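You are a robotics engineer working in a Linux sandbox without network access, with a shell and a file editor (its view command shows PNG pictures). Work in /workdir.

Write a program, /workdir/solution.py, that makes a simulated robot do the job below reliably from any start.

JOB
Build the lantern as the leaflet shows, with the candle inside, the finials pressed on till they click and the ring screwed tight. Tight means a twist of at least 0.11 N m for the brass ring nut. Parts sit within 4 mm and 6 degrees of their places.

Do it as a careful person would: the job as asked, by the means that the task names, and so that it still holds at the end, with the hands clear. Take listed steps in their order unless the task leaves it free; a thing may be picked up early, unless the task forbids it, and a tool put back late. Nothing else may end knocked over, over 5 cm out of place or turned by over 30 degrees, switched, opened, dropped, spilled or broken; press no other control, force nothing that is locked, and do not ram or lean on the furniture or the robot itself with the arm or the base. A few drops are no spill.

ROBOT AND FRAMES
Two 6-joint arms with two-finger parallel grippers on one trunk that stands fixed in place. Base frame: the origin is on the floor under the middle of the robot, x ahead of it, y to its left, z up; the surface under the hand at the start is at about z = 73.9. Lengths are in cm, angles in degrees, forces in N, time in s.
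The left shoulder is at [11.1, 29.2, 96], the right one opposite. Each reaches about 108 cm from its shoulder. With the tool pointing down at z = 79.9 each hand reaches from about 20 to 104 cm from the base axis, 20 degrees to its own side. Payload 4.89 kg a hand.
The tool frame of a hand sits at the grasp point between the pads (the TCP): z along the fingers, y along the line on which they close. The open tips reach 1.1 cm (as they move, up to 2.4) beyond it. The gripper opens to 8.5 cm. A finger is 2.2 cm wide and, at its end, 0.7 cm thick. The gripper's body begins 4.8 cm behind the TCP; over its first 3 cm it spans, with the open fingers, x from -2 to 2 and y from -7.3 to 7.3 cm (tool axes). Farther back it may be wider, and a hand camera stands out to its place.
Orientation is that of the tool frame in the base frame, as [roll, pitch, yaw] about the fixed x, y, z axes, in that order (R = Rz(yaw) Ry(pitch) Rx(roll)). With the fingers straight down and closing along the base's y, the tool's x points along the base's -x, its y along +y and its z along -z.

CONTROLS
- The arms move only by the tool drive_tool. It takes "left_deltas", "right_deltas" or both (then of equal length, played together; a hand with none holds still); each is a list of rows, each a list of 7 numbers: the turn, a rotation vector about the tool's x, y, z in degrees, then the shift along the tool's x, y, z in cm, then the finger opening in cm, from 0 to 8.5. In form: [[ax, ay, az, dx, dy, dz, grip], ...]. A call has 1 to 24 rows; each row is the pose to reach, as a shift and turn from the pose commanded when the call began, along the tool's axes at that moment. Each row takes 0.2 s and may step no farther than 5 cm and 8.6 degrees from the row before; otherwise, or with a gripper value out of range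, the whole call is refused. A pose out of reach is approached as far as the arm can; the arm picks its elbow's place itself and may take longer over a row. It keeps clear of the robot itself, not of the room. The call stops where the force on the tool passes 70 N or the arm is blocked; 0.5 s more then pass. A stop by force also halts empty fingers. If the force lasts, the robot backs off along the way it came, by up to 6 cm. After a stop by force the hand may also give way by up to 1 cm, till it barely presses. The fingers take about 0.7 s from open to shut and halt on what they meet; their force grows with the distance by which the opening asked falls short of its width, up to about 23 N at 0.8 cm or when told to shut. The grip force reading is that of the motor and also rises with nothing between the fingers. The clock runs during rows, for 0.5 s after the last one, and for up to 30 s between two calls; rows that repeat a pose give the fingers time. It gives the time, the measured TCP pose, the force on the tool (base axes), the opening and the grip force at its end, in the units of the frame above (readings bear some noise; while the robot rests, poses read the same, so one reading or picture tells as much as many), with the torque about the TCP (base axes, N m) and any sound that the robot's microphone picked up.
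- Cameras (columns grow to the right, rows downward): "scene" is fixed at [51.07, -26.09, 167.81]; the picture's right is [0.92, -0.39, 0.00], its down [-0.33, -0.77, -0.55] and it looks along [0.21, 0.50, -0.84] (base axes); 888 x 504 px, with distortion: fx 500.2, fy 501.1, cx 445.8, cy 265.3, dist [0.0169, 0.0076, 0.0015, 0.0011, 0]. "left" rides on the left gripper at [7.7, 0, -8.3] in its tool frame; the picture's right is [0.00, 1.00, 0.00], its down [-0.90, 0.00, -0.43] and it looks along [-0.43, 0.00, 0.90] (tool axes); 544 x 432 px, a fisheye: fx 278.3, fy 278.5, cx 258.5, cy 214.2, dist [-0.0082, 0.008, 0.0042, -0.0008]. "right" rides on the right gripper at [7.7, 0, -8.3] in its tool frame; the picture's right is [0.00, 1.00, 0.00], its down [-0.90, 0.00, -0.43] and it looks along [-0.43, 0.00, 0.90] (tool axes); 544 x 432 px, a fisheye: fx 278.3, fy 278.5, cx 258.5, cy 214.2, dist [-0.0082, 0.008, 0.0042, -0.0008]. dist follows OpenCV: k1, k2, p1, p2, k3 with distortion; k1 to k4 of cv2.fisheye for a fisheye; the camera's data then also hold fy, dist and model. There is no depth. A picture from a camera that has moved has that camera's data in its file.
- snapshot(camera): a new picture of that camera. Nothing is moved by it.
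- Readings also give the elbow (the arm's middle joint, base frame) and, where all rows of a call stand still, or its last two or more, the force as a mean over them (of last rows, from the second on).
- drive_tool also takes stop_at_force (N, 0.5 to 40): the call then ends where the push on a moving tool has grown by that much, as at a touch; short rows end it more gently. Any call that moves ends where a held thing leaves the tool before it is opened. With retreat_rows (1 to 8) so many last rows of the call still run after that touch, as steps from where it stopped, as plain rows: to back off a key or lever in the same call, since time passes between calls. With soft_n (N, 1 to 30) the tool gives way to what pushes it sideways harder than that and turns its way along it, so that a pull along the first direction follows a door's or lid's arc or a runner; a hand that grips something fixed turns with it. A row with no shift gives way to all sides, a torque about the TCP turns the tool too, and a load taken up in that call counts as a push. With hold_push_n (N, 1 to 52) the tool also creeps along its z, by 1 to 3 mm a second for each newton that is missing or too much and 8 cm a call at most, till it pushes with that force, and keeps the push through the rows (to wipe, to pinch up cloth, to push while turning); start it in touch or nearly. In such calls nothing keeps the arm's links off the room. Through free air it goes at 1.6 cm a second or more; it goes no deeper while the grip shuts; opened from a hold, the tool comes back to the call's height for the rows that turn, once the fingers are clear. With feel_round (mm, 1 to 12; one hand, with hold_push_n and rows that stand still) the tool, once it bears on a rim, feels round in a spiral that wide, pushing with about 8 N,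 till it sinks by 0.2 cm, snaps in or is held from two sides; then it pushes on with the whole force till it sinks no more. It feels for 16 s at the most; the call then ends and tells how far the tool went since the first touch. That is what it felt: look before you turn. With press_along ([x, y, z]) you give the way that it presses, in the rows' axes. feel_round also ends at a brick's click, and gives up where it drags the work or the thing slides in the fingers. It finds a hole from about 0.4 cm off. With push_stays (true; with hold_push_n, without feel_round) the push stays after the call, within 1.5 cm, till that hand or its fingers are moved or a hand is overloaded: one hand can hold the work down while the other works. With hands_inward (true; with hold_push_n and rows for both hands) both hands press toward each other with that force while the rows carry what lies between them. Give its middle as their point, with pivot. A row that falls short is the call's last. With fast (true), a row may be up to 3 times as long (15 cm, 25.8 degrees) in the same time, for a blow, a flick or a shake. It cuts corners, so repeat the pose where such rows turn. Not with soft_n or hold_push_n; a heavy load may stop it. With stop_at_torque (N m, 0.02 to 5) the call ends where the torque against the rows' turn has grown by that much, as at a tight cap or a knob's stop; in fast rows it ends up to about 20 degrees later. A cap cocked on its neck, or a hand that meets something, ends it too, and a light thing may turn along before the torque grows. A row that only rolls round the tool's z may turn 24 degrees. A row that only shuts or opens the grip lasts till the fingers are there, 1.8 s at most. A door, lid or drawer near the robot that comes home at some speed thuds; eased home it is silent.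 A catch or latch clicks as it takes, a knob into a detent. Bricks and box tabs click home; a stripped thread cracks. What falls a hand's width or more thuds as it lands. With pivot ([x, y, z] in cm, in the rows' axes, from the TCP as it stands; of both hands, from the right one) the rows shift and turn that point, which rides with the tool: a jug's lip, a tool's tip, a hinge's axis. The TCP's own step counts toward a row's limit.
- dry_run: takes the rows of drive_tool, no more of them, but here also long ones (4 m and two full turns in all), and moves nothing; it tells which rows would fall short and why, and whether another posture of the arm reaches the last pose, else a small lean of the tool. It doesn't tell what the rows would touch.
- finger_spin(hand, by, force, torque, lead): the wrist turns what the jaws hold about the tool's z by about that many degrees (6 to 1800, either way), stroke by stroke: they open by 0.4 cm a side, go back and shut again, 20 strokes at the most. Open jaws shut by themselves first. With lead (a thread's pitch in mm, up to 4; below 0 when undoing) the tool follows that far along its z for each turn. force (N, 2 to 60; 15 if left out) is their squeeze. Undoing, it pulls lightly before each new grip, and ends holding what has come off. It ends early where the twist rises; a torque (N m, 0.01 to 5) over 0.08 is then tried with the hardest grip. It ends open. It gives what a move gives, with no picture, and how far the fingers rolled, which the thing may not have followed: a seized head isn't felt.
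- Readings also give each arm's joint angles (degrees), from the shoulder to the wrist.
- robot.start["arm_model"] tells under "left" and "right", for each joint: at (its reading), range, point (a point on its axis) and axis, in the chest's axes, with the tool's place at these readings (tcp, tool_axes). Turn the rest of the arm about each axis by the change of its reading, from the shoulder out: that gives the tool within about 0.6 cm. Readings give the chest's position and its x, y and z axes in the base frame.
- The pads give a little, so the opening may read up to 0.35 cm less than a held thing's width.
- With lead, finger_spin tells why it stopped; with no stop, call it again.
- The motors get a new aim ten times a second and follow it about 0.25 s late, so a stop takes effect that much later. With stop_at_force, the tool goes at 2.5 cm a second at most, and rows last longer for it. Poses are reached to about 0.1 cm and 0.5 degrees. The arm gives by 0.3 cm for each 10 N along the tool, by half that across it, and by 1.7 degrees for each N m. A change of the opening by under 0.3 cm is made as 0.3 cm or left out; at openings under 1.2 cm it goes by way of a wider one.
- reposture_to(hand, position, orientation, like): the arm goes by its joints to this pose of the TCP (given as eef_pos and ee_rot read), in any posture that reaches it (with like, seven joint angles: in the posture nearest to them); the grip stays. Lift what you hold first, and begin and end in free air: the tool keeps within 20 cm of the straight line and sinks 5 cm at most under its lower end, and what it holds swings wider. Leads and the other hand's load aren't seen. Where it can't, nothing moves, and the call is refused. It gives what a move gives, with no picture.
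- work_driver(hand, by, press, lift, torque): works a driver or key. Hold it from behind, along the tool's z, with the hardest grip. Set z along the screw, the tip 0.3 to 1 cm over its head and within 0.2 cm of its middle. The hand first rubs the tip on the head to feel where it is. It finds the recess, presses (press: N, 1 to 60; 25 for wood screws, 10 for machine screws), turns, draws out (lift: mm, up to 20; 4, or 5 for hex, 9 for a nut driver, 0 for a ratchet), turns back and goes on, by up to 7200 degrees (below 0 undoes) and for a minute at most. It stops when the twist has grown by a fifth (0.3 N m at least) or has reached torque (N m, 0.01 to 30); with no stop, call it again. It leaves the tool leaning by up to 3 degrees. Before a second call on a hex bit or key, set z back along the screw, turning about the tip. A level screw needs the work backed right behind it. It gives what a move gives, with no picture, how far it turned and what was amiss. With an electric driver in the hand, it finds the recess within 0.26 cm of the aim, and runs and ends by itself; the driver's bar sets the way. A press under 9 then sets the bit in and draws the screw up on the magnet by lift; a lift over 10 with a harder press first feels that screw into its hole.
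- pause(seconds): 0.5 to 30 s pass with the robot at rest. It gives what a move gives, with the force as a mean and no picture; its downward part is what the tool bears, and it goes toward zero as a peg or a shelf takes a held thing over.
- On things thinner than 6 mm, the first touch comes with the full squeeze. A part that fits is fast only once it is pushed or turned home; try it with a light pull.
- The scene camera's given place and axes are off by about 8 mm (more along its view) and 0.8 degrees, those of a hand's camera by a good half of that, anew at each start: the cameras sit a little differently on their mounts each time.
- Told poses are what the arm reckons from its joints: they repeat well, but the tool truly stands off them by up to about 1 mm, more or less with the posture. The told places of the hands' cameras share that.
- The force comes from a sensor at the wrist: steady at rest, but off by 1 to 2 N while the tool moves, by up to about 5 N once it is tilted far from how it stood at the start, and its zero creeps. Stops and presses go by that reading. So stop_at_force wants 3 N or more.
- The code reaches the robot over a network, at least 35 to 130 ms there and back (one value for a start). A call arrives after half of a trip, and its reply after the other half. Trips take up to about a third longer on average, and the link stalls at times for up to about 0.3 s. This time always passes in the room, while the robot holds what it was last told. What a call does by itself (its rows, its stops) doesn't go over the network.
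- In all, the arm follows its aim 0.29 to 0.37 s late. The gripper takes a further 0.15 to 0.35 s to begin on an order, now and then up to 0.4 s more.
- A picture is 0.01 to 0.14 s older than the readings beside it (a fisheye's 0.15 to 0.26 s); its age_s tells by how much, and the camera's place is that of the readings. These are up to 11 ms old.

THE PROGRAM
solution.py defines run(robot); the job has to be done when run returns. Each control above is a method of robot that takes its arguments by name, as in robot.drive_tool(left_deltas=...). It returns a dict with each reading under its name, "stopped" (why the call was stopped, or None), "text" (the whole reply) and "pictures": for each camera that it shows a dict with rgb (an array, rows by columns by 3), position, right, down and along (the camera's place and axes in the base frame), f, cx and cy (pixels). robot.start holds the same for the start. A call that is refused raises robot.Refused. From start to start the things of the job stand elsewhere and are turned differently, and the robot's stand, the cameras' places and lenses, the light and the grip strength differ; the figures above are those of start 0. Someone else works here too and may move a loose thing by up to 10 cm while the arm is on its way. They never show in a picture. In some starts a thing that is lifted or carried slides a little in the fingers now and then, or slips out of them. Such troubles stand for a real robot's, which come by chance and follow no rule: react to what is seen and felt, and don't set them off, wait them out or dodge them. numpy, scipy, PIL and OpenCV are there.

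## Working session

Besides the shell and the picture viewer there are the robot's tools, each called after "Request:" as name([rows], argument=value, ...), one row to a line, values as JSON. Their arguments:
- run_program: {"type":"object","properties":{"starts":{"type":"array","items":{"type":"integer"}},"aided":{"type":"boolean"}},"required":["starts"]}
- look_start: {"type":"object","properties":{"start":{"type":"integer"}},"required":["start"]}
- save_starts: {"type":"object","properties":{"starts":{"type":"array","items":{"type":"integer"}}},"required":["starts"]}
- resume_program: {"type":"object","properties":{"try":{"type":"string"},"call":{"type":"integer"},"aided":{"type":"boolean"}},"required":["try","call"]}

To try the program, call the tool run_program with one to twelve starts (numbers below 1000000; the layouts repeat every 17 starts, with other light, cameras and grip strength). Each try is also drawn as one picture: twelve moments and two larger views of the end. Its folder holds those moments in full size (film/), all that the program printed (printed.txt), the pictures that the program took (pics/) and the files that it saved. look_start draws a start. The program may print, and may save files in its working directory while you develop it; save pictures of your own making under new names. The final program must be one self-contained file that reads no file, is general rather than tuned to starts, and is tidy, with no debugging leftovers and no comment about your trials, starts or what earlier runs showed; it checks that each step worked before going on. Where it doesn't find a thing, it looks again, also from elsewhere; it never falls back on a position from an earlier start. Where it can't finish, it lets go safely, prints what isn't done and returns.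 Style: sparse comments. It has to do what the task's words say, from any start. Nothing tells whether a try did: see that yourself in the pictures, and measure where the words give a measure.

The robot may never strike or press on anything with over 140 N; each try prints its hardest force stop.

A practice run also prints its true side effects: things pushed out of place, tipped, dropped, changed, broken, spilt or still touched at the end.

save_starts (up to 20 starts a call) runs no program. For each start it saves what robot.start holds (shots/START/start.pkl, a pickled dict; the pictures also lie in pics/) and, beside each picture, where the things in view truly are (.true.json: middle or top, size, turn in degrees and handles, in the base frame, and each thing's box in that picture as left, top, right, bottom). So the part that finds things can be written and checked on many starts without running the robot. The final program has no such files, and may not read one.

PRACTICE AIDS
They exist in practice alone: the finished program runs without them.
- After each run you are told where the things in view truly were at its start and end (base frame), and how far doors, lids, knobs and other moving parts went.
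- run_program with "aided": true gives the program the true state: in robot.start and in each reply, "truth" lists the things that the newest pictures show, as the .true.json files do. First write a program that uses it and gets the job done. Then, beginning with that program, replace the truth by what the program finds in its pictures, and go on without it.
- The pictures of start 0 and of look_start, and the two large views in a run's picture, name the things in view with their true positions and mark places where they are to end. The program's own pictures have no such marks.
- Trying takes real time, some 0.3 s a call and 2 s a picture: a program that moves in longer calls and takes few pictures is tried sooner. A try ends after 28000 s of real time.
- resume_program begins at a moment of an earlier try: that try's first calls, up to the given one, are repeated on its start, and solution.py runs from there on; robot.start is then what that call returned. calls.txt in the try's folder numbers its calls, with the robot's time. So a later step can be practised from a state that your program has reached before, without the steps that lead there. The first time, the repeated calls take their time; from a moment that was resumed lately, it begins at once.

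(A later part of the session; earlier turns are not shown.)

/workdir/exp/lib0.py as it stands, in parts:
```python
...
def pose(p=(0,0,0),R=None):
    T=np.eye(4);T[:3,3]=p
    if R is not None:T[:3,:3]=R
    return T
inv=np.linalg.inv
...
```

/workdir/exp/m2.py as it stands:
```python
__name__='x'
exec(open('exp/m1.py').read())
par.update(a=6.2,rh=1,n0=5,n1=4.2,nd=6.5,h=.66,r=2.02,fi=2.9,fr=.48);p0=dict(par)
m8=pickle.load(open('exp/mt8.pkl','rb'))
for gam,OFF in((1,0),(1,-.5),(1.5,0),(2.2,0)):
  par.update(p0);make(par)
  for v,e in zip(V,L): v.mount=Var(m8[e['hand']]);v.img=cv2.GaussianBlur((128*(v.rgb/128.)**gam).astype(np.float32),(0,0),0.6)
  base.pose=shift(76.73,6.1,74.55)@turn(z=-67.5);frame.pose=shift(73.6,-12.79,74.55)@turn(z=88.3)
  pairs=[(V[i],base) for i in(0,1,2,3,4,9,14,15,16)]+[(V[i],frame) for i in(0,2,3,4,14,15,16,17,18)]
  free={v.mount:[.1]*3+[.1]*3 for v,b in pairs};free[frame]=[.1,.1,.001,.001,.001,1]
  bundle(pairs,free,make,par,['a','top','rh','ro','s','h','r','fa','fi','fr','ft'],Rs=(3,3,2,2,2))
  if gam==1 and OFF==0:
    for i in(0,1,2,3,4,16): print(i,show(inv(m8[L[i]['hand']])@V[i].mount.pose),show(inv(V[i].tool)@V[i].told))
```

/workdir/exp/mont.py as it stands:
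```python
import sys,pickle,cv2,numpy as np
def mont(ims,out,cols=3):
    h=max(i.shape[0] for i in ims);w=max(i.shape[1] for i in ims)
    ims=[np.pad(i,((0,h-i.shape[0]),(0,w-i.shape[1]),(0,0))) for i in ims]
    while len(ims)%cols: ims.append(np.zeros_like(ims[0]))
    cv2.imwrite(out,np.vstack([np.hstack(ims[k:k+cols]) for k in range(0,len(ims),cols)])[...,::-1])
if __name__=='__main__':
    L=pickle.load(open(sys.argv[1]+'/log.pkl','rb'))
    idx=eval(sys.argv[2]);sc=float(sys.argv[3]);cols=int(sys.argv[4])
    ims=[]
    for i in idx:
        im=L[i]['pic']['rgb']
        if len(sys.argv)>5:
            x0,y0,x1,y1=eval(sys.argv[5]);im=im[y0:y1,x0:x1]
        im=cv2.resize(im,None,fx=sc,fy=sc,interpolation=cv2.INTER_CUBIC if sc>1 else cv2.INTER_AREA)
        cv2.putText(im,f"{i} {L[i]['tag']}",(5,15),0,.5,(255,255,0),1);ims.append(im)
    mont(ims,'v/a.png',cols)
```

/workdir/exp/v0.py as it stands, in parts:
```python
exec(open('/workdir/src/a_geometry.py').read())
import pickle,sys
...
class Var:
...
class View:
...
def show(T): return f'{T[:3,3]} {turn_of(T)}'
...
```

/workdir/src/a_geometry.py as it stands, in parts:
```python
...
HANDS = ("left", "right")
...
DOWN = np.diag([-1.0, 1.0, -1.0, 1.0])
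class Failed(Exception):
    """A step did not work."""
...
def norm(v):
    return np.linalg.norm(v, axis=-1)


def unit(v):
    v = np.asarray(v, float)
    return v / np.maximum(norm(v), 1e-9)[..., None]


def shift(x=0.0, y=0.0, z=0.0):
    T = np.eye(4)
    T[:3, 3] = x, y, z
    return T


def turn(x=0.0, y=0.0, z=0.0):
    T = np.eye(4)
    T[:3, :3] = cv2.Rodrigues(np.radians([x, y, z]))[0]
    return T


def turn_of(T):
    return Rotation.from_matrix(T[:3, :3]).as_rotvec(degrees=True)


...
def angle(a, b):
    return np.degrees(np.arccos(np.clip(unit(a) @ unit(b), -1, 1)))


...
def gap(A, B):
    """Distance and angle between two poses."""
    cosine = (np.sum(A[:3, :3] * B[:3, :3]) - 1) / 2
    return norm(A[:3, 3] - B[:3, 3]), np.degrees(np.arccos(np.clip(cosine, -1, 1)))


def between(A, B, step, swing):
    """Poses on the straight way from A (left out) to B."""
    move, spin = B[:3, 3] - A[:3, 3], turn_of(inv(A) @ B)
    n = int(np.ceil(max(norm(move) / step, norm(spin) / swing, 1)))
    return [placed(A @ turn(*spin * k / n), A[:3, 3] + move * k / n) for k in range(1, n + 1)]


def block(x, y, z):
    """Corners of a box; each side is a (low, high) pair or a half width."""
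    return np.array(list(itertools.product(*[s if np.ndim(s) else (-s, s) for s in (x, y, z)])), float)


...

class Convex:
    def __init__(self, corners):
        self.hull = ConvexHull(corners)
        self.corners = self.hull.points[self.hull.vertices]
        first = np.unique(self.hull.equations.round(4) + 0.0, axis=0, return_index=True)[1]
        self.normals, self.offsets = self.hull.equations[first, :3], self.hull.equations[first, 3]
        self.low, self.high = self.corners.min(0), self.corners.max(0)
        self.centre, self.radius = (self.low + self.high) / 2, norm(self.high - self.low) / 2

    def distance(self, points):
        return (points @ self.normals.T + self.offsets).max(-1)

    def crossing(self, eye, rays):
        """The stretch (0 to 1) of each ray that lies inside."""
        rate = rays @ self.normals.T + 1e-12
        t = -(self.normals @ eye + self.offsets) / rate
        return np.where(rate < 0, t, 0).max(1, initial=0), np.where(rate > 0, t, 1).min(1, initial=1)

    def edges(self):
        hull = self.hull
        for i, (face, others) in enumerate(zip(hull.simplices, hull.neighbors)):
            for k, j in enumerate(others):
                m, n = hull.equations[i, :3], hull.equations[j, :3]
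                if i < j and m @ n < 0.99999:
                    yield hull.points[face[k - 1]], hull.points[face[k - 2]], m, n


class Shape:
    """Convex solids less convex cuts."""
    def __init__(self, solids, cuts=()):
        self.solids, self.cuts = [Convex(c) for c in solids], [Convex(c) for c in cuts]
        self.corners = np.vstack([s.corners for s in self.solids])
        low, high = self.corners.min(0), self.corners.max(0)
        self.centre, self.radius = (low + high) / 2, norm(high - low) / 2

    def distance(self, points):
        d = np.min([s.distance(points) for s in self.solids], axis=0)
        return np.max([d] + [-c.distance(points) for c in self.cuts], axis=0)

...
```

View /workdir/v/a.png

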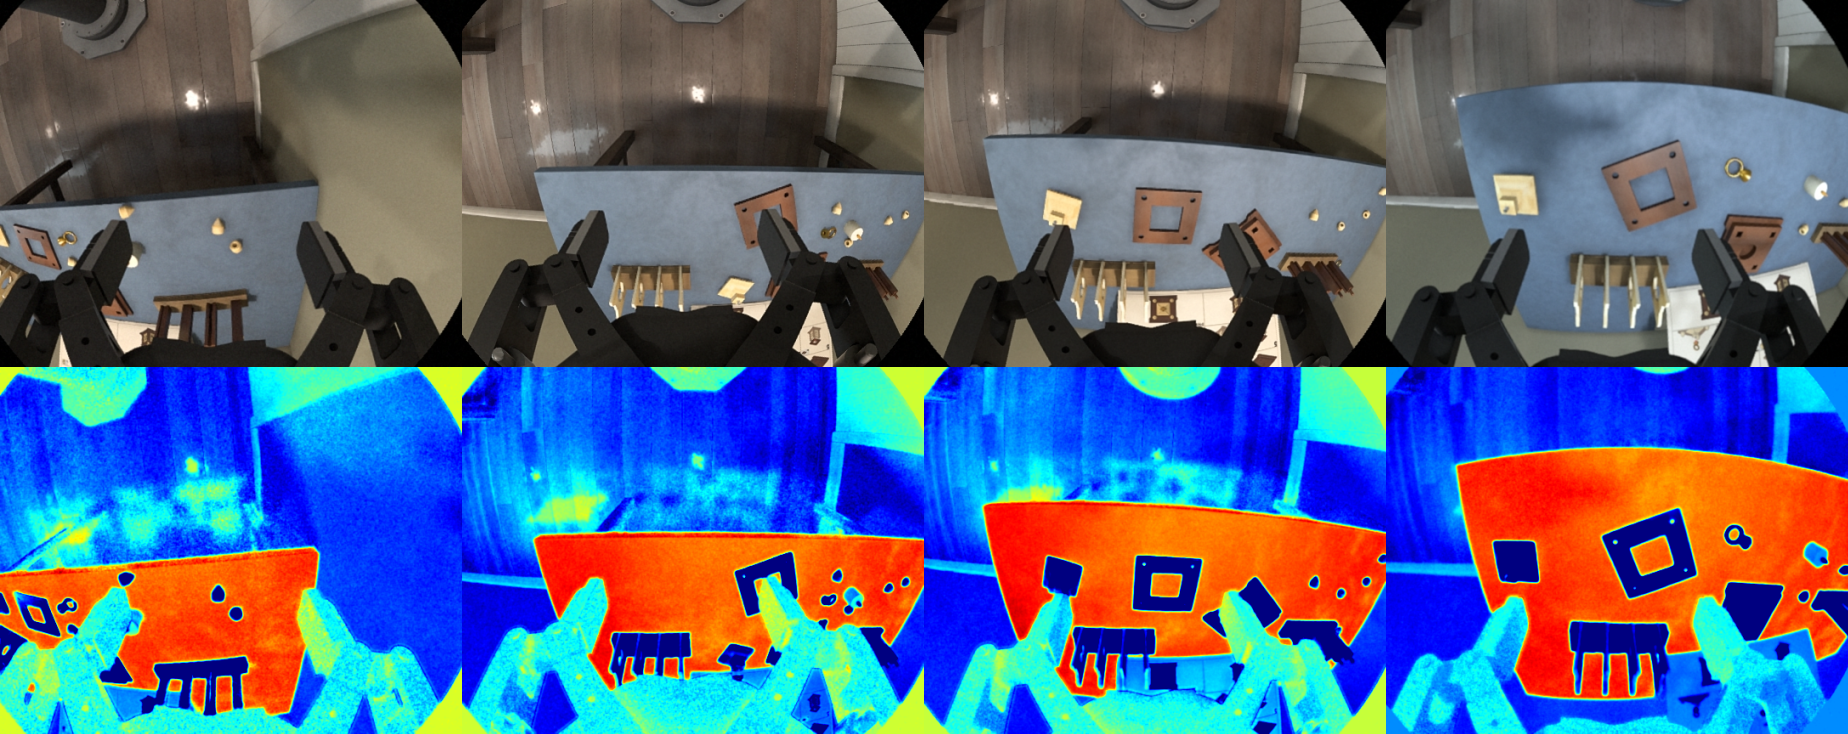

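```bash
cd /workdir && cat exp/m3.py | cut -c1-420; grep -n "def torus" -A12 exp/m4.py | cut -c1-400; python3 - <<'E'
import pickle
st=pickle.load(open('shots/8/start.pkl','rb'))
print({k:v for k,v in st['pictures']['left'].items() if k!='rgb'}); print(list(st))
E
```

```text
main=__name__;__name__='x'
exec(open('exp/m1.py').read())
par.update(a=6.2,rh=1,n0=5,n1=4.2,nd=6.5,h=.68,r=2.04,fi=2.93,fr=.51);make(par)
L2=pickle.load(open('runs/004_start8/log.pkl','rb'));W=[View(e,mt[e['hand']]) for e in L2]
m8=pickle.load(open('exp/mt8.pkl','rb'))
for h in mt: mt[h].pose=m8[h]
def rect(v,T,u,w,k,gam=.6):
    a,b=np.meshgrid(np.arange(*u,1/k),np.arange(*w,1/k))
    im=samp(v.rgb,v.project(apply(T,np.stack([a,0*a,b],-1))));im=(255*(im/255.)**gam).astype(np.uint8)
    for x in range(int(u[0])+1,int(u[1])):
        if k>40 or x%2==0: cv2.putText(im,str(x),(int((x-u[0])*k)-6,12),0,.4,(255,0,0))
        for y in range(int(w[0])+1,int(w[1])): cv2.circle(im,(int((x-u[0])*k),int((y-w[0])*k)),1+(x%5==0 and y%5==0),(0,255,0),-1)
    for y in range(int(w[0])+1,int(w[1])): cv2.putText(im,str(y),(0,int((y-w[0])*k)+4),0,.4,(255,0,0))
    return im
if main=='__main__':
  base.pose=shift(76.73,6.1,74.55)@turn(z=-67.5);frame.pose=shift(73.6,-12.79,74.55)@turn(z=88.3)
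  M=[.5]*3+[.5]*3;P=[1,1,1,.01,.01,3]
  for h,vs in(('left',W[:4]),('right',W[4:8])):
    free={mt[h]:M,base:P,frame:P}
    bundle([(v,b) for b in(base,frame) for v in vs],free,Rs=(7,5,3,2,2))
    for a in free: print(show(a.pose))
  pickle.dump({h:mt[h].pose for h in mt},open('exp/mt8.pkl','wb'))
  mont([rect(W[12],shift(72,12,105)@turn(z=-40)@DOWN,(-9,12),(-31,4),24,.45),rect(W[13],shift(72,12,105)@turn(z=-40)@DOWN,(-9,9),(-31,4),24,.45),rect(W[21],shift(72,-5,105)@turn(z=40)@DOWN,(-9,12),(-31,4),24,.45)],'v/a.png')
  mont([rect(W[11],shift(72,12,105)@turn(z=-40)@DOWN,(-3,3),(9,14),80),rect(W[19],shift(72.07,-4.86,104.87)@turn(z=40)@DOWN,(-4,4),(0,8),55),rect(W[16],shift(72,-5,105)@turn(z=30)@DOWN,(-5,5),(-2,11),36)],'v/b.png')
8:def torus(R,r,zc,n=20,m=12):
9-    a=np.arange(m)*2*np.pi/m
10-    def sec(k):
11-        t=2*np.pi*k/n;q=R+r*np.cos(a);return np.c_[q*np.cos(t),r*np.sin(a),zc+q*np.sin(t)]
12-    return [np.vstack([sec(k),sec(k+1)]) for k in range(n)]
13-if main2=='__main__':
14-  a=hit(V[6],[310,207],Z+1.2);c=hit(V[6],[260,187],Z+.6)
15-  ring=Var(shift(*a,Z+1.2)@turn(z=bearing(c-a))@turn(y=101)@turn(z=90))
16-  pr=dict(r0=1.2,r1=.6,h0=.2,h1=1.7,R=1.5,r=.25,zc=3.0)
17-  def mk(p): ring.shape=Shape([lathe((p['r0'],0),(p['r0'],p['h0']),(p['r1'],p['h1']))]+torus(p['R'],p['r'],p['zc']))
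18-  bundle([(V[i],ring) for i in(0,5,6,7)],{ring:[1,1,1,5,5,5]},mk,pr,list(pr),Rs=(7,5,3,3,2,2));print(show(ring.pose),ring.pose[2,:3])
19-  pf=dict(r0=.8,r1=1.05,z1=.6,r2=1.0,z2=1.1,r3=.1,z3=2.7)
20-  def mk(p):
{'position': array([ 50.94,  34.03, 116.7 ]), 'right': array([4.e-04, 1.e+00, 7.e-04]), 'down': array([ 9.026e-01, -7.000e-04,  4.304e-01]), 'along': array([ 4.304e-01,  5.000e-04, -9.026e-01]), 'f': 278.3, 'cx': 258.5, 'cy': 214.2, 'fy': 278.5, 'dist': array([-0.0082,  0.008 ,  0.0042, -0.0008]), 'model': 'fisheye', 'age_s': 0.195}
['stopped', 'text', 'time_s', 'left_eef_pos', 'left_ee_rot', 'left_wrist_force', 'left_torque', 'left_grip_width', 'left_grip_force', 'left_joint angles', 'left_elbow', 'right_eef_pos', 'right_ee_rot', 'right_wrist_force', 'right_torque', 'right_grip_width', 'right_grip_force', 'right_joint angles', 'right_elbow', 'chest position', 'chest axes', 'pictures', 'arm_model']
```

```bash
cd /workdir && python3 exp/mont.py runs/003_start8 "range(19)" 0.62 5
```

```text
(no output)
```

View /workdir/v/a.png

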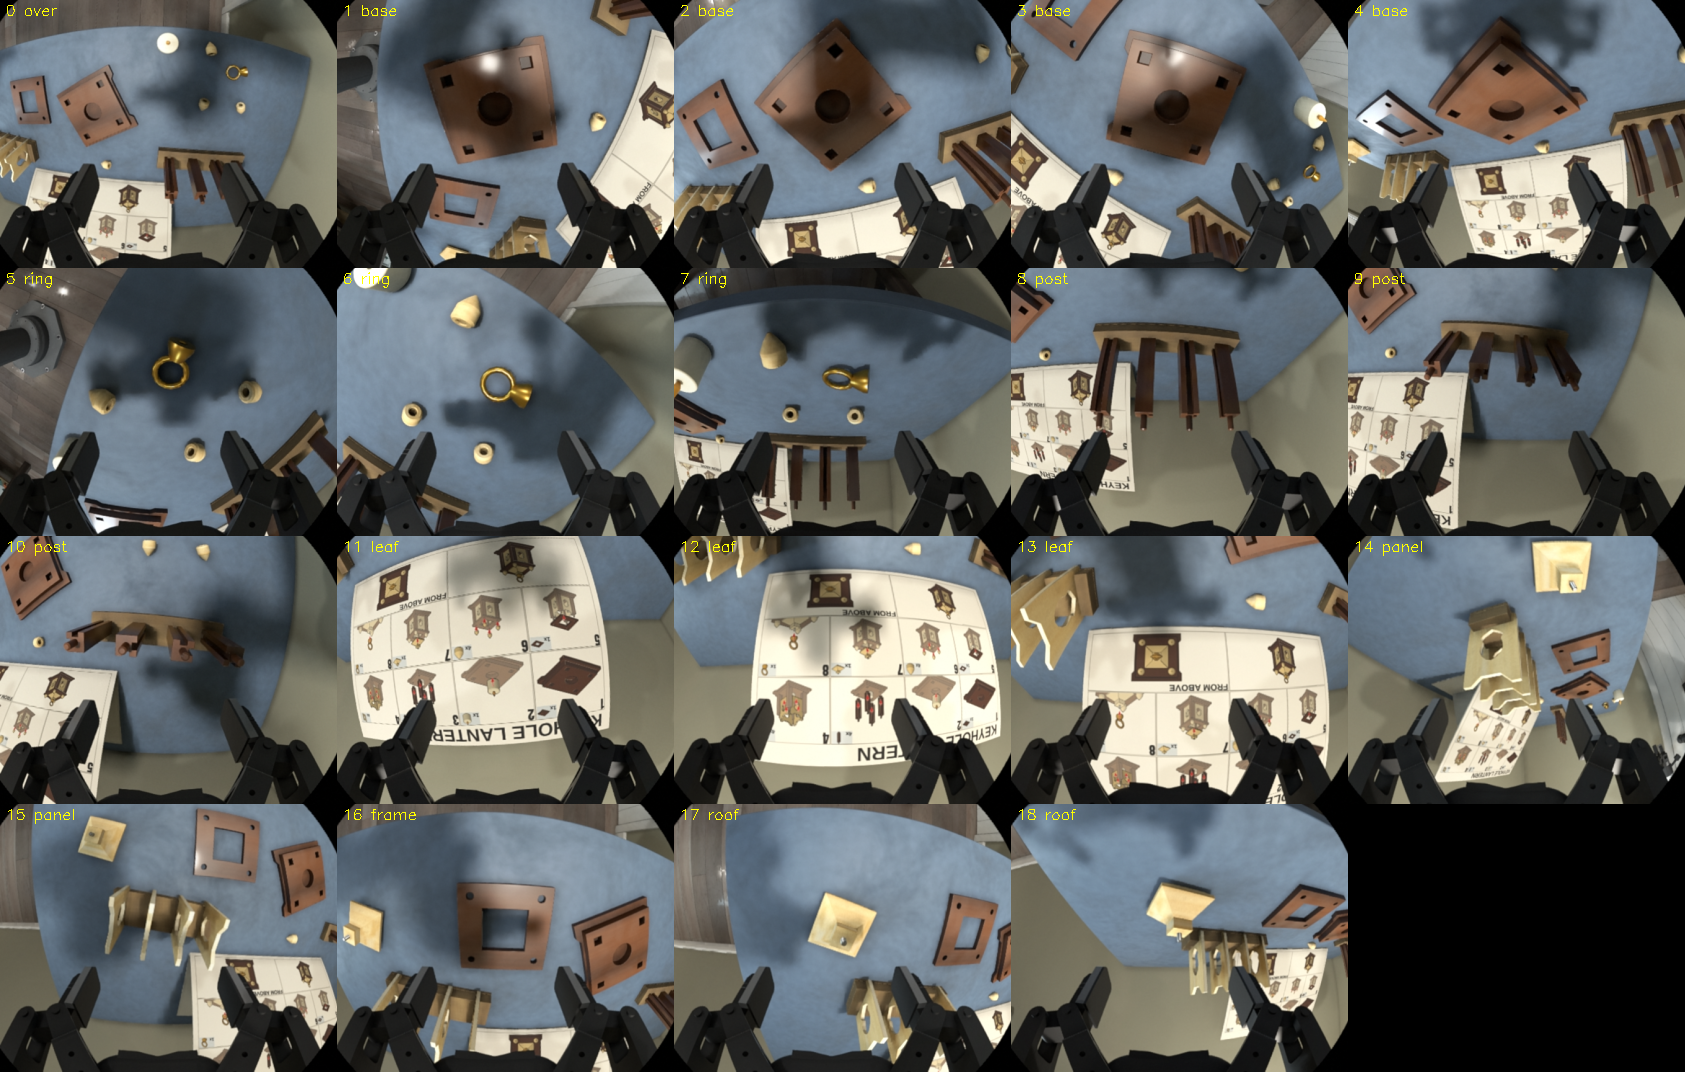

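```bash
cd /workdir && cat > exp/t4.py <<'E'
exec(open('/workdir/exp/v0.py').read())
for s in range(0,17,2):
    st=pickle.load(open(f'shots/{s}/start.pkl','rb'));o=[]
    for c in HANDS:
        v=View(dict(pic=st['pictures'][c],T=None,grip=0),Var(np.eye(4)))
        T=shift(*st[c+'_eef_pos']);T[:3,:3]=Rotation.from_euler('xyz',st[c+'_ee_rot'],degrees=True).as_matrix()
        o+=[show(inv(T)@v.told),v.p['f'],v.p['cx'],v.p['cy'],v.rgb.shape[:2]]
    print(s,*o)
E
python3 exp/t4.py; sed -n 1,14p exp/m1.py | cut -c1-500; grep -n "Shape(" exp/m2.py exp/m4.py exp/m5.py | cut -c1-600
```

```text
0 [ 7.72 -0.07 -8.28] [-19.908 -19.964  88.336] 278.3 258.5 214.2 (432, 544) [ 7.71 -0.   -8.23] [-19.924 -19.989  88.336] 278.3 258.5 214.2 (432, 544)
2 [ 7.7  -0.08 -8.27] [-19.985 -20.068  88.444] 278.3 258.5 214.2 (432, 544) [ 7.72  0.01 -8.26] [-19.961 -20.021  88.467] 278.3 258.5 214.2 (432, 544)
4 [ 7.71 -0.08 -8.29] [-19.884 -19.982  88.391] 278.3 258.5 214.2 (432, 544) [ 7.73 -0.01 -8.25] [-19.894 -19.931  88.378] 278.3 258.5 214.2 (432, 544)
6 [ 7.736 -0.066 -8.294] [-20.039 -19.976  88.43 ] 278.3 258.5 214.2 (432, 544) [ 7.71 -0.04 -8.26] [-20.041 -19.953  88.377] 278.3 258.5 214.2 (432, 544)
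8 [ 7.73 -0.09 -8.28] [-20.022 -19.966  88.41 ] 278.3 258.5 214.2 (432, 544) [ 7.72  -0.003 -8.25 ] [-20.059 -19.936  88.392] 278.3 258.5 214.2 (432, 544)
10 [ 7.72 -0.07 -8.28] [-20.038 -19.973  88.432] 278.3 258.5 214.2 (432, 544) [ 7.716 -0.02  -8.263] [-20.009 -19.958  88.391] 278.3 258.5 214.2 (432, 544)
12 [ 7.74 -0.13 -8.27] [-19.872 -20.044  88.411] 278.3 258.5 214.2 (432, 544) [ 7.72 -0.   -8.25] [-19.912 -20.02   88.442] 278.3 258.5 214.2 (432, 544)
14 [ 7.71 -0.08 -8.29] [-20.044 -19.97   88.501] 278.3 258.5 214.2 (432, 544) [ 7.7  -0.03 -8.24] [-20.089 -20.015  88.472] 278.3 258.5 214.2 (432, 544)
16 [ 7.7   -0.087 -8.25 ] [-20.    -19.92   88.363] 278.3 258.5 214.2 (432, 544) [ 7.81   0.058 -8.22 ] [-19.965 -19.899  88.369] 278.3 258.5 214.2 (432, 544)
exec(open('exp/v0.py').read())
L=pickle.load(open('runs/003_start8/log.pkl','rb'))
import json
TR=json.load(open('shots/8/pics/000_scene.true.json'))['things']
mt={h:Var(np.eye(4)) for h in HANDS};V=[View(e,mt[e['hand']]) for e in L]
def get(n): return [Var(truepose(t)) for t in TR if n in t['name']]
base,=get('base');frame,=get('frame')
par=dict(a=6,top=2.4,rh=1.2,ro=7.2,n0=4.8,n1=4.0,nd=6.4,s=4.4,h=.65,r=2.05,fa=6,fi=2.8,fs=4.4,fr=.5,ft=1)
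def make(p):
    base.shape=Shape([block(p['a'],p['a'],(p['rh'],p['top'])),block(p['ro'],p['ro'],(0,p['rh']))],[block(p['h'],p['h'],(p['rh'],p['top']))+[x*p['s'],y*p['s'],0] for x,y in Q]+[lathe((p['r'],p['rh']),(p['r'],p['top']))]+[np.array([(s*x,t*y,z) for x,y in((p['ro'],p['n0']),(p['nd'],p['n1'])) for t in(1,-1) for z in(0,p['rh'])]) for s in(1,-1)])
    frame.shape=Shape([block(p['fa'],p['fa'],(0,p['ft']))],[block(p['fi'],p['fi'],(0,p['ft']))]+[lathe((p['fr'],0),(p['fr'],p['ft']),sides=24)+[x*p['fs'],y*p['fs'],0] for x,y in Q])
make(par)
if __name__=='__main__':
  M=[.5]*3+[.5]*3;P=[1,1,1,.01,.01,3]
exp/m4.py:17:  def mk(p): ring.shape=Shape([lathe((p['r0'],0),(p['r0'],p['h0']),(p['r1'],p['h1']))]+torus(p['R'],p['r'],p['zc']))
exp/m4.py:21:    s=Shape([lathe((p['r0'],0),(p['r1'],p['z1']),(p['r2'],p['z2']),(p['r3'],p['z3']))],[lathe((.42,0),(.42,1.2))])
exp/m4.py:27:  def mk(p): cand.shape=Shape([lathe((p['r'],0),(p['r'],p['h'])),lathe((.3,p['h']),(p['fr'],p['fz']),(.05,5.6),sides=16)])
exp/m4.py:31:    s=Shape([block(p['a'],p['a'],(1.2,p['top'])),lathe((p['pr'],p['top']),(p['pr'],14.25),(p['pr']-.12,14.4),sides=20)],[block((p['d'],p['a']),p['g'],(1.2,p['top'])),block(p['g'],(p['d'],p['a']),(1.2,p['top']))])
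exp/m5.py:5:def mk(p): ring.shape=Shape([lathe((p['r0'],0),(p['r1'],p['h1']))]+torus(p['R'],p['r'],p['zc']))
exp/m5.py:9:    s=Shape([lathe((p['r0'],0),(p['r1'],p['z1']),(p['r2'],p['z2']),(p['r3'],p['z3']))])
exp/m5.py:16:def mk(p): cand.shape=Shape([lathe((p['r']-.2,0),(p['r'],.2),(p['r'],p['h'])),lathe((.25,p['h']),(.38,4.4),(.05,5.6),sides=16)])
exp/m5.py:20:    s=Shape([block(p['a'],p['a'],(1.2,p['top'])),lathe((p['pr'],p['top']),(p['pr'],14.25),(p['pr']-.12,14.4),sides=20)],[block((p['d'],p['a']),p['g'],(1.2,p['top'])),block(p['g'],(p['d'],p['a']),(1.2,p['top']))])
exp/m5.py:26:def mk(p): prk.shape=Shape([block(p['a'],p['b'],(0,p['h']))])
exp/m5.py:30:    s=Shape([block(p['a'],p['t'],(0,11))],[slab([(p['n0'],11),(p['n1'],p['nz'])],p['t']),slab([(0,7.9),(.9,7.5),(1.55,6.8),(1.75,5.8),(1.45,4.2)],p['t']),slab([(1.45,4.2),(1.75,3.8),(1.3,3.1),(0,2.4)],p['t'])])
exp/m5.py:36:def mk(p): nrk.shape=Shape([block(p['a'],p['b'],(0,p['h']))])
exp/m5.py:39:def mk(p): roof.shape=Shape([block(2.8,2.8,(0,p['z0'])),np.vstack([block(p['a'],p['a'],(p['z0'],p['z1'])),block(p['n'],p['n'],(p['z1'],p['z2']))]),block(p['n'],p['n'],(p['z2'],p['z3'])),lathe((p['s'],p['z3']),(p['s'],6.1),sides=16)])
```

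```bash
cd /workdir && cat > exp/t4.py <<'E'
exec(open('/workdir/exp/v0.py').read())
for run in('003','004'):
  L=pickle.load(open(f'runs/{run}_start8/log.pkl','rb'))
  for e in L[:14]:
    v=View(e,Var(np.eye(4)));print(e['hand'],e['tag'],show(inv(e['T'])@v.told),e['T'][:3,3])
E
python3 exp/t4.py
```

```text
left over [ 7.72 -0.09 -8.29] [-20.021 -19.984  88.409] [ 73.28  20.06 101.96]
left base [ 7.732 -0.081 -8.263] [-19.931 -19.962  88.418] [77.12  4.65 87.78]
left base [ 7.711 -0.109 -8.277] [-19.973 -19.958  88.446] [78.26  5.51 87.76]
left base [ 7.701 -0.077 -8.277] [-20.011 -19.962  88.44 ] [78.08  6.89 87.75]
left base [ 7.727 -0.088 -8.268] [-19.948 -19.994  88.377] [71.89  8.33 86.43]
left ring [ 7.72  -0.054 -8.26 ] [-19.927 -19.923  88.353] [69.42 32.49 81.97]
left ring [ 7.69  -0.071 -8.28 ] [-20.048 -20.008  88.412] [70.45 36.41 81.98]
left ring [ 7.742 -0.095 -8.278] [-19.996 -20.004  88.469] [65.54 35.02 83.03]
left post [ 7.737 -0.105 -8.289] [-20.025 -20.018  88.412] [80.01 30.96 92.72]
left post [ 7.679 -0.119 -8.276] [-19.982 -19.937  88.395] [88.78 30.95 98.78]
left post [ 7.733 -0.084 -8.288] [-19.989 -19.918  88.441] [92.47 31.01 95.68]
left leaf [ 7.74  -0.1   -8.287] [-19.971 -19.935  88.439] [ 97.82   8.58 100.63]
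right leaf [ 7.715  0.012 -8.273] [-19.994 -19.997  88.473] [ 97.05  -7.53 100.21]
right leaf [ 7.714 -0.027 -8.257] [-20.012 -19.867  88.454] [90.82 -5.55 91.46]
left base [ 7.734 -0.108 -8.276] [-19.945 -19.929  88.391] [76.96  4.85 89.16]
left base [ 7.712 -0.091 -8.287] [-20.026 -19.966  88.411] [77.96  5.59 89.18]
left base [ 7.723 -0.085 -8.257] [-20.075 -20.036  88.448] [77.69  6.85 89.23]
left base [ 7.711 -0.088 -8.28 ] [-19.934 -19.929  88.46 ] [70.95  8.18 87.58]
right base [ 7.709  0.007 -8.28 ] [-19.97  -19.925  88.418] [77.79  5.33 89.13]
right base [ 7.742  0.001 -8.274] [-19.979 -19.95   88.382] [77.97  6.58 89.22]
right base [ 7.722  0.004 -8.273] [-19.998 -20.084  88.439] [76.77  7.06 89.26]
right base [ 7.7   -0.034 -8.272] [-20.024 -19.937  88.429] [71.41  2.83 87.57]
left postheld [ 7.714 -0.089 -8.31 ] [-19.983 -19.933  88.414] [89.13 22.05 87.35]
left postheld [ 7.688 -0.069 -8.263] [-19.937 -19.909  88.422] [ 71.95  12.03 105.03]
right post [ 7.746  0.001 -8.28 ] [-20.063 -20.014  88.421] [ 64.9    3.56 104.38]
right post [ 7.719  0.011 -8.265] [-20.001 -20.09   88.385] [69.98  6.37 97.63]
right grip [ 7.723  0.008 -8.244] [-19.994 -20.139  88.407] [ 61.21  -0.82 115.  ]
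right grip [ 7.731  0.    -8.235] [-20.02  -20.118  88.411] [ 61.22  -0.84 115.  ]
```

```bash
cd /workdir && cp src/a_geometry.py exp/geo0.py && sed -i "s#/workdir/src/a_geometry.py#/workdir/exp/geo0.py#" exp/v0.py && python3 - <<'E'
s=open('src/a_geometry.py').read()
s=s.replace('''def turn_of(T):''','''def turns(axis, degrees):
    """A stack of turns about x, y or z."""
    a, i, j = np.radians(degrees), (axis + 1) % 3, (axis + 2) % 3
    T = np.tile(np.eye(4), np.shape(a) + (1, 1))
    T[..., i, i], T[..., i, j], T[..., j, i], T[..., j, j] = np.cos(a), -np.sin(a), np.sin(a), np.cos(a)
    return T


def turn_of(T):''')
s=s.replace('''    cosine = (np.sum(A[:3, :3] * B[:3, :3]) - 1) / 2
    return norm(A[:3, 3] - B[:3, 3]), np''','''    cosine = ((A[..., :3, :3] * B[..., :3, :3]).sum((-1, -2)) - 1) / 2
    return norm(A[..., :3, 3] - B[..., :3, 3]), np''')
s=s.replace('''    return np.degrees(np.arccos(np.clip(unit(a) @ unit(b), -1, 1)))''','''    return np.degrees(np.arccos(np.clip((unit(a) * unit(b)).sum(-1), -1, 1)))''')
s=s.replace('''class Convex:''','''class Boxes:
    """Boxes, each with a rounded padding; poses may be stacked in front."""

    def __init__(self, poses, halves, pads):
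        self.poses, self.halves, self.pads = poses, halves, pads

    @staticmethod
    def around(clouds, pad=0.0):
        low, high = np.array([c.min(0) for c in clouds]), np.array([c.max(0) for c in clouds])
        return Boxes(np.array([shift(*c) for c in (low + high) / 2]), (high - low) / 2, np.zeros(len(low)) + pad)

    def at(self, T, pad=0.0):
        return Boxes(T[..., None, :, :] @ self.poses, self.halves, self.pads + pad)

    def __add__(self, other):
        return Boxes(np.concatenate([self.poses, other.poses], axis=-3),
                     np.vstack([self.halves, other.halves]), np.r_[self.pads, other.pads])

    def clearance(self, fixed, far=3.0):
        """For each entry of the stack, the room left to the fixed boxes."""
        axes, out = fixed.poses[:, :3, :3], np.full(len(self.poses), far)
        local = self.poses[..., :3, 3] @ np.hstack(axes) - np.einsum("mi,mij->mj", fixed.poses[:, :3, 3], axes).ravel()
        outside = np.maximum(abs(local.reshape(*local.shape[:2], len(axes), 3)) - fixed.halves, 0)
        bound = (norm(self.halves) + self.pads)[:, None] + fixed.pads + far
        n, i, j = np.nonzero(np.einsum("...i,...i", outside, outside) < bound ** 2)
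        room = separation(self.poses[n, i], self.halves[i], fixed.poses[j], fixed.halves[j])
        np.minimum.at(out, n, room - self.pads[i] - fixed.pads[j])
        return out


def separation(A, a, B, b):
    """A close lower bound on the distances between pairs of boxes."""
    axes = A[:, :3, :3].transpose(0, 2, 1) @ B[:, :3, :3]
    centre = near = np.einsum("ni,nij->nj", A[:, :3, 3] - B[:, :3, 3], B[:, :3, :3])
    for _ in range(3):
        inside = np.clip(np.einsum("nij,nj->ni", axes, np.clip(near, -b, b) - centre), -a, a)
        near = centre + np.einsum("ni,nij->nj", inside, axes)
    ways = [axes, axes * 0 + np.eye(3), (near - np.clip(near, -b, b))[:, None]] + [np.cross(axes, e) for e in np.eye(3)]
    ways = unit(np.concatenate(ways, axis=1) + 1e-7)
    spans = (abs(ways) * b[..., None, :]).sum(-1) + (abs(ways @ axes.transpose(0, 2, 1)) * a[..., None, :]).sum(-1)
    return (abs(np.einsum("nki,ni->nk", ways, centre)) - spans).max(1)


class Convex:''')
s=s.replace('''        self.centre, self.radius = (low + high) / 2, norm(high - low) / 2

    def distance(self, points):
        d =''','''        self.centre, self.radius = (low + high) / 2, norm(high - low) / 2
        self.boxes = Boxes.around([s.corners for s in self.solids] if len(solids) < 12 else [self.corners])

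    def distance(self, points):
        d =''')
open('src/a_geometry.py','w').write(s)
E
cat > src/b_arm.py <<'E'


# ---------------------------------------------------------------- the robot's build

MIRROR = {"left": np.diag([1.0, -1.0, 1.0, 1.0]), "right": np.eye(4)}
SHOULDER = np.array([6.0, -42.0, 96.0])
UPPER_ARM, FOREARM, WRIST, WRIST_OFFSET, HAND_LENGTH = 42.5, 39.2, 10.0, 13.4, 24.2
JOINT_LOW = np.array([-100, -50, 14, -55, 17, -171])
JOINT_HIGH = np.array([100, 108, 148, 260, 163, 171])
WIDE_OPEN = 8.5
LINKS = (Boxes.around([block(0, (13.8, 13.8), (8, UPPER_ARM))], 6.5),
         Boxes.around([block(0, (-0.5, 15.5), 0), block(0, (0.7, 0.7), (0, FOREARM))], (7.0, 5.5)),
         Boxes.around([block(1.3, (-3, 6), 1.3), block(1.3, (12.1, 14.7), 3.3)], 4.0))
HAND_BODY = (Boxes.around([block(1.3, 1.3, (-28, -11)), block((-5.6, -3), 1.7, (-12.2, -8.3)),
                           block((3, 7.5), 0.6, (-12.6, -9.8))], (3.7, 0.5, 0.5))
             + Boxes.around([block(1.35, 1.35, 1.35)], 0.6).at(shift(8.07, 0, -10.03) @ turn(y=-25.5)))


def joints_for(hand, poses):
    """Joint angles for a stack of tool poses; nan where the arm can't take the pose."""
    T = MIRROR[hand] @ poses @ MIRROR[hand]
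    wrist = T[..., :3, 3] - HAND_LENGTH * T[..., :3, 2] - SHOULDER
    with np.errstate(invalid="ignore"):
        out = np.sqrt(norm(wrist[..., :2]) ** 2 - WRIST_OFFSET ** 2)
        pan = np.arctan2(wrist[..., 1], wrist[..., 0]) - np.arctan2(WRIST_OFFSET, out)
        M = turns(2, -np.degrees(pan)) @ T @ DOWN
        pitch, sway = np.arctan2(M[..., 0, 2], M[..., 2, 2]), np.arcsin(M[..., 1, 2])
        out, high = out - WRIST * np.cos(pitch), wrist[..., 2] + WRIST * np.sin(pitch)
        elbow = np.arccos((out ** 2 + high ** 2 - UPPER_ARM ** 2 - FOREARM ** 2) / (2 * UPPER_ARM * FOREARM))
    lift = np.arctan2(out, high) - np.arctan2(FOREARM * np.sin(elbow), UPPER_ARM + FOREARM * np.cos(elbow))
    q = np.degrees(np.stack([pan, lift, elbow, lift + elbow - pitch, np.pi / 2 + sway,
                             -np.arctan2(M[..., 1, 0], M[..., 1, 1])], axis=-1))
    return np.where(((q >= JOINT_LOW) & (q <= JOINT_HIGH)).all(-1, keepdims=True), q, np.nan)


def link_frames(hand, q):
    """Upper arm, forearm, wrist (as of a right arm, mirrored for the left) and tool."""
    upper = shift(*SHOULDER) @ turns(2, q[..., 0]) @ turns(1, q[..., 1])
    fore = upper @ shift(z=UPPER_ARM) @ turns(1, q[..., 2])
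    wrist = fore @ shift(z=FOREARM) @ turns(1, 90 - q[..., 3])
    tool = (wrist @ (shift(0, WRIST_OFFSET, WRIST) @ turn(y=-90)) @ turns(0, 90 - q[..., 4]) @ turns(2, -q[..., 5])
            @ (DOWN @ shift(z=HAND_LENGTH) @ MIRROR[hand]))
    return [MIRROR[hand] @ frame for frame in (upper, fore, wrist, tool)]


def tool_at(hand, q):
    return link_frames(hand, q)[3]


def fingertip(opening):
    """How far the fingers reach beyond the TCP."""
    return np.interp(opening, (2.5, 3.8, 5.0, 7.0, 8.5), (2.4, 2.3, 2.13, 1.68, 1.1))


@functools.cache
def fingers(width, opening):
    """The room that the fingers take between two openings."""
    solids = [block(2.0, 3.8, (-9.3, -4.8))]
    for half, thick, back, front in ((1.1, 0.7, 0.6, 0.0), (1.1, 1.3, 3.9, 0.6), (1.4, 3.1, 5.3, 3.8)):
        swept = np.vstack([block(half, (w / 2, w / 2 + thick), (fingertip(w) - back, fingertip(w) - front))
                           for w in (width, opening)])
        solids += [swept, swept * [1, -1, 1]]
    knuckle = np.vstack([block(2.0, (1.0, 6.7 + opening / 10), (-9.3, -5.0))]
                        + [block(2.0, (w / 2 + 0.2, w / 2 + 3.3), (-5.0, fingertip(w) - 4.3)) for w in (width, opening)])
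    return Shape(solids + [knuckle, knuckle * [1, -1, 1]])


def arm_boxes(hand, q):
    """The arm down to the hand's body, and the room between that body and its own forearm."""
    upper, fore, wrist, body = (boxes.at(frame) for boxes, frame in zip(LINKS + (HAND_BODY,), link_frames(hand, q)))
    room = np.min([separation(body.poses[:, k], body.halves[k], fore.poses[:, 1], fore.halves[1]) - body.pads[k]
                   for k in (0, 3)], axis=0)
    return upper + fore + wrist + body, room - fore.pads[1]


class Dropped(Failed):
    """The held part left the fingers."""


class Arms:
    def __init__(self, robot):
        self.robot, self.reply = robot, robot.start
        self.grip = {hand: min(self.width(hand), WIDE_OPEN) for hand in HANDS}
        self.heard = ""

    def read(self, hand, name):
        return np.array(self.reply[f"{hand}_{name}"], float)

    def width(self, hand):
        return float(self.read(hand, "grip_width"))

    def joints(self, hand):
        return np.delete(self.read(hand, "joint angles"), 2)

    def tool(self, hand):
        roll, pitch, yaw = self.read(hand, "ee_rot")
        return shift(*self.read(hand, "eef_pos")) @ turn(z=yaw) @ turn(y=pitch) @ turn(x=roll)

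    def drive(self, hand, poses, rest=0, **options):
        """Takes the tool through the poses; tells why it stopped early, if it did."""
        poses = list(poses) + [poses[-1]] * rest
        size = int(np.ceil(len(poses) / np.ceil(len(poses) / 23)))
        for first in range(0, len(poses), size):
            here, part = self.tool(hand), poses[first:first + size]
            steps = [inv(here) @ T for T in between(here, part[0], 4.9, 8.5) + part[1:]]
            rows = [[*turn_of(T).tolist(), *T[:3, 3].tolist(), float(self.grip[hand])] for T in steps]
            try:
                self.reply = self.robot.drive_tool(**{f"{hand}_deltas": rows}, **options)
            except self.robot.Refused as refusal:
                raise Failed(f"a move was refused: {refusal}") from None
            self.heard += str(self.reply.get("heard", ""))
            stopped = self.reply["stopped"] or ""
            if "left the tool" in stopped:
                raise Dropped("a part slipped out of the fingers")
            if "blocked" in stopped or "limit" in stopped or any("out of reach" in key for key in self.reply):
                raise Failed(f"the {hand} arm did not get there: {stopped or 'out of reach'}")
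            if stopped:
                return stopped
        return None

    def line(self, hand, goal, step=2.0, **options):
        return self.drive(hand, between(self.tool(hand), goal, step, 8.0), **options)

    def follow(self, hand, route, rest=0):
        """Goes by the joints from corner to corner of a route, easing at each."""
        poses = []
        for a, b in zip(route, route[1:]):
            share = np.linspace(0, 1, 61)
            tools = tool_at(hand, a + share[:, None] * (b - a))
            length, swing = gap(tools[1:], tools[:-1])
            effort = np.r_[0, np.cumsum(np.maximum(length / 4.7, swing / 8.2))]
            if effort[-1] > 0.02:
                steps = np.cumsum([0.5] + [1] * int(effort[-1]) + [0.4, 0.1])
                share = np.interp(steps / steps[-1] * effort[-1], effort, share)
                poses += list(tool_at(hand, a + share[:, None] * (b - a)))
        if poses:
            self.drive(hand, poses, rest)

    def jaws(self, hand, opening):
        self.grip[hand] = opening
        self.drive(hand, [self.tool(hand)], rest=1)
        return self.width(hand)
E
cat > exp/t5.py <<'E'
import glob,pickle
for f in sorted(glob.glob('/workdir/src/*.py')): exec(open(f).read())
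np.set_printoptions(precision=2,suppress=True,linewidth=200)
class R: pass
for s in (0,1,5):
    R.start=pickle.load(open(f'shots/{s}/start.pkl','rb'));a=Arms(R)
    for h in HANDS: print(a.joints(h)-joints_for(h,a.tool(h)),gap(tool_at(h,a.joints(h)),a.tool(h)),arm_boxes(h,a.joints(h)[None])[1])
q=np.random.uniform(JOINT_LOW,JOINT_HIGH,(1000,6))
for h in HANDS: print((abs(joints_for(h,tool_at(h,q))-q).max(1)<1e-6).mean(),(arm_boxes(h,q)[1]<0).mean())
E
python3 exp/t5.py
```

```text
[-0.02 -0.01 -0.05 -0.06  0.   -0.02] (np.float64(0.039318574970927916), np.float64(0.0)) [5.19]
[ 0.03  0.01 -0.02 -0.01  0.   -0.07] (np.float64(0.034580557934794004), np.float64(0.10000000000019954)) [5.5]
[ 0.05  0.04 -0.02  0.02  0.1  -0.05] (np.float64(0.02406183770069301), np.float64(0.14142134726121763)) [5.45]
[ 0.03 -0.01 -0.03  0.01 -0.01  0.13] (np.float64(0.0459624001399729), np.float64(0.11105337980015201)) [5.26]
[-0.02 -0.    0.05  0.05 -0.    0.08] (np.float64(0.04112061873886967), np.float64(0.10000000000019954)) [5.13]
[ 0.07 -0.03 -0.06  0.01  0.   -0.03] (np.float64(0.11774171923106332), np.float64(0.14142134726121763)) [5.26]
0.838 0.143
0.838 0.143
```

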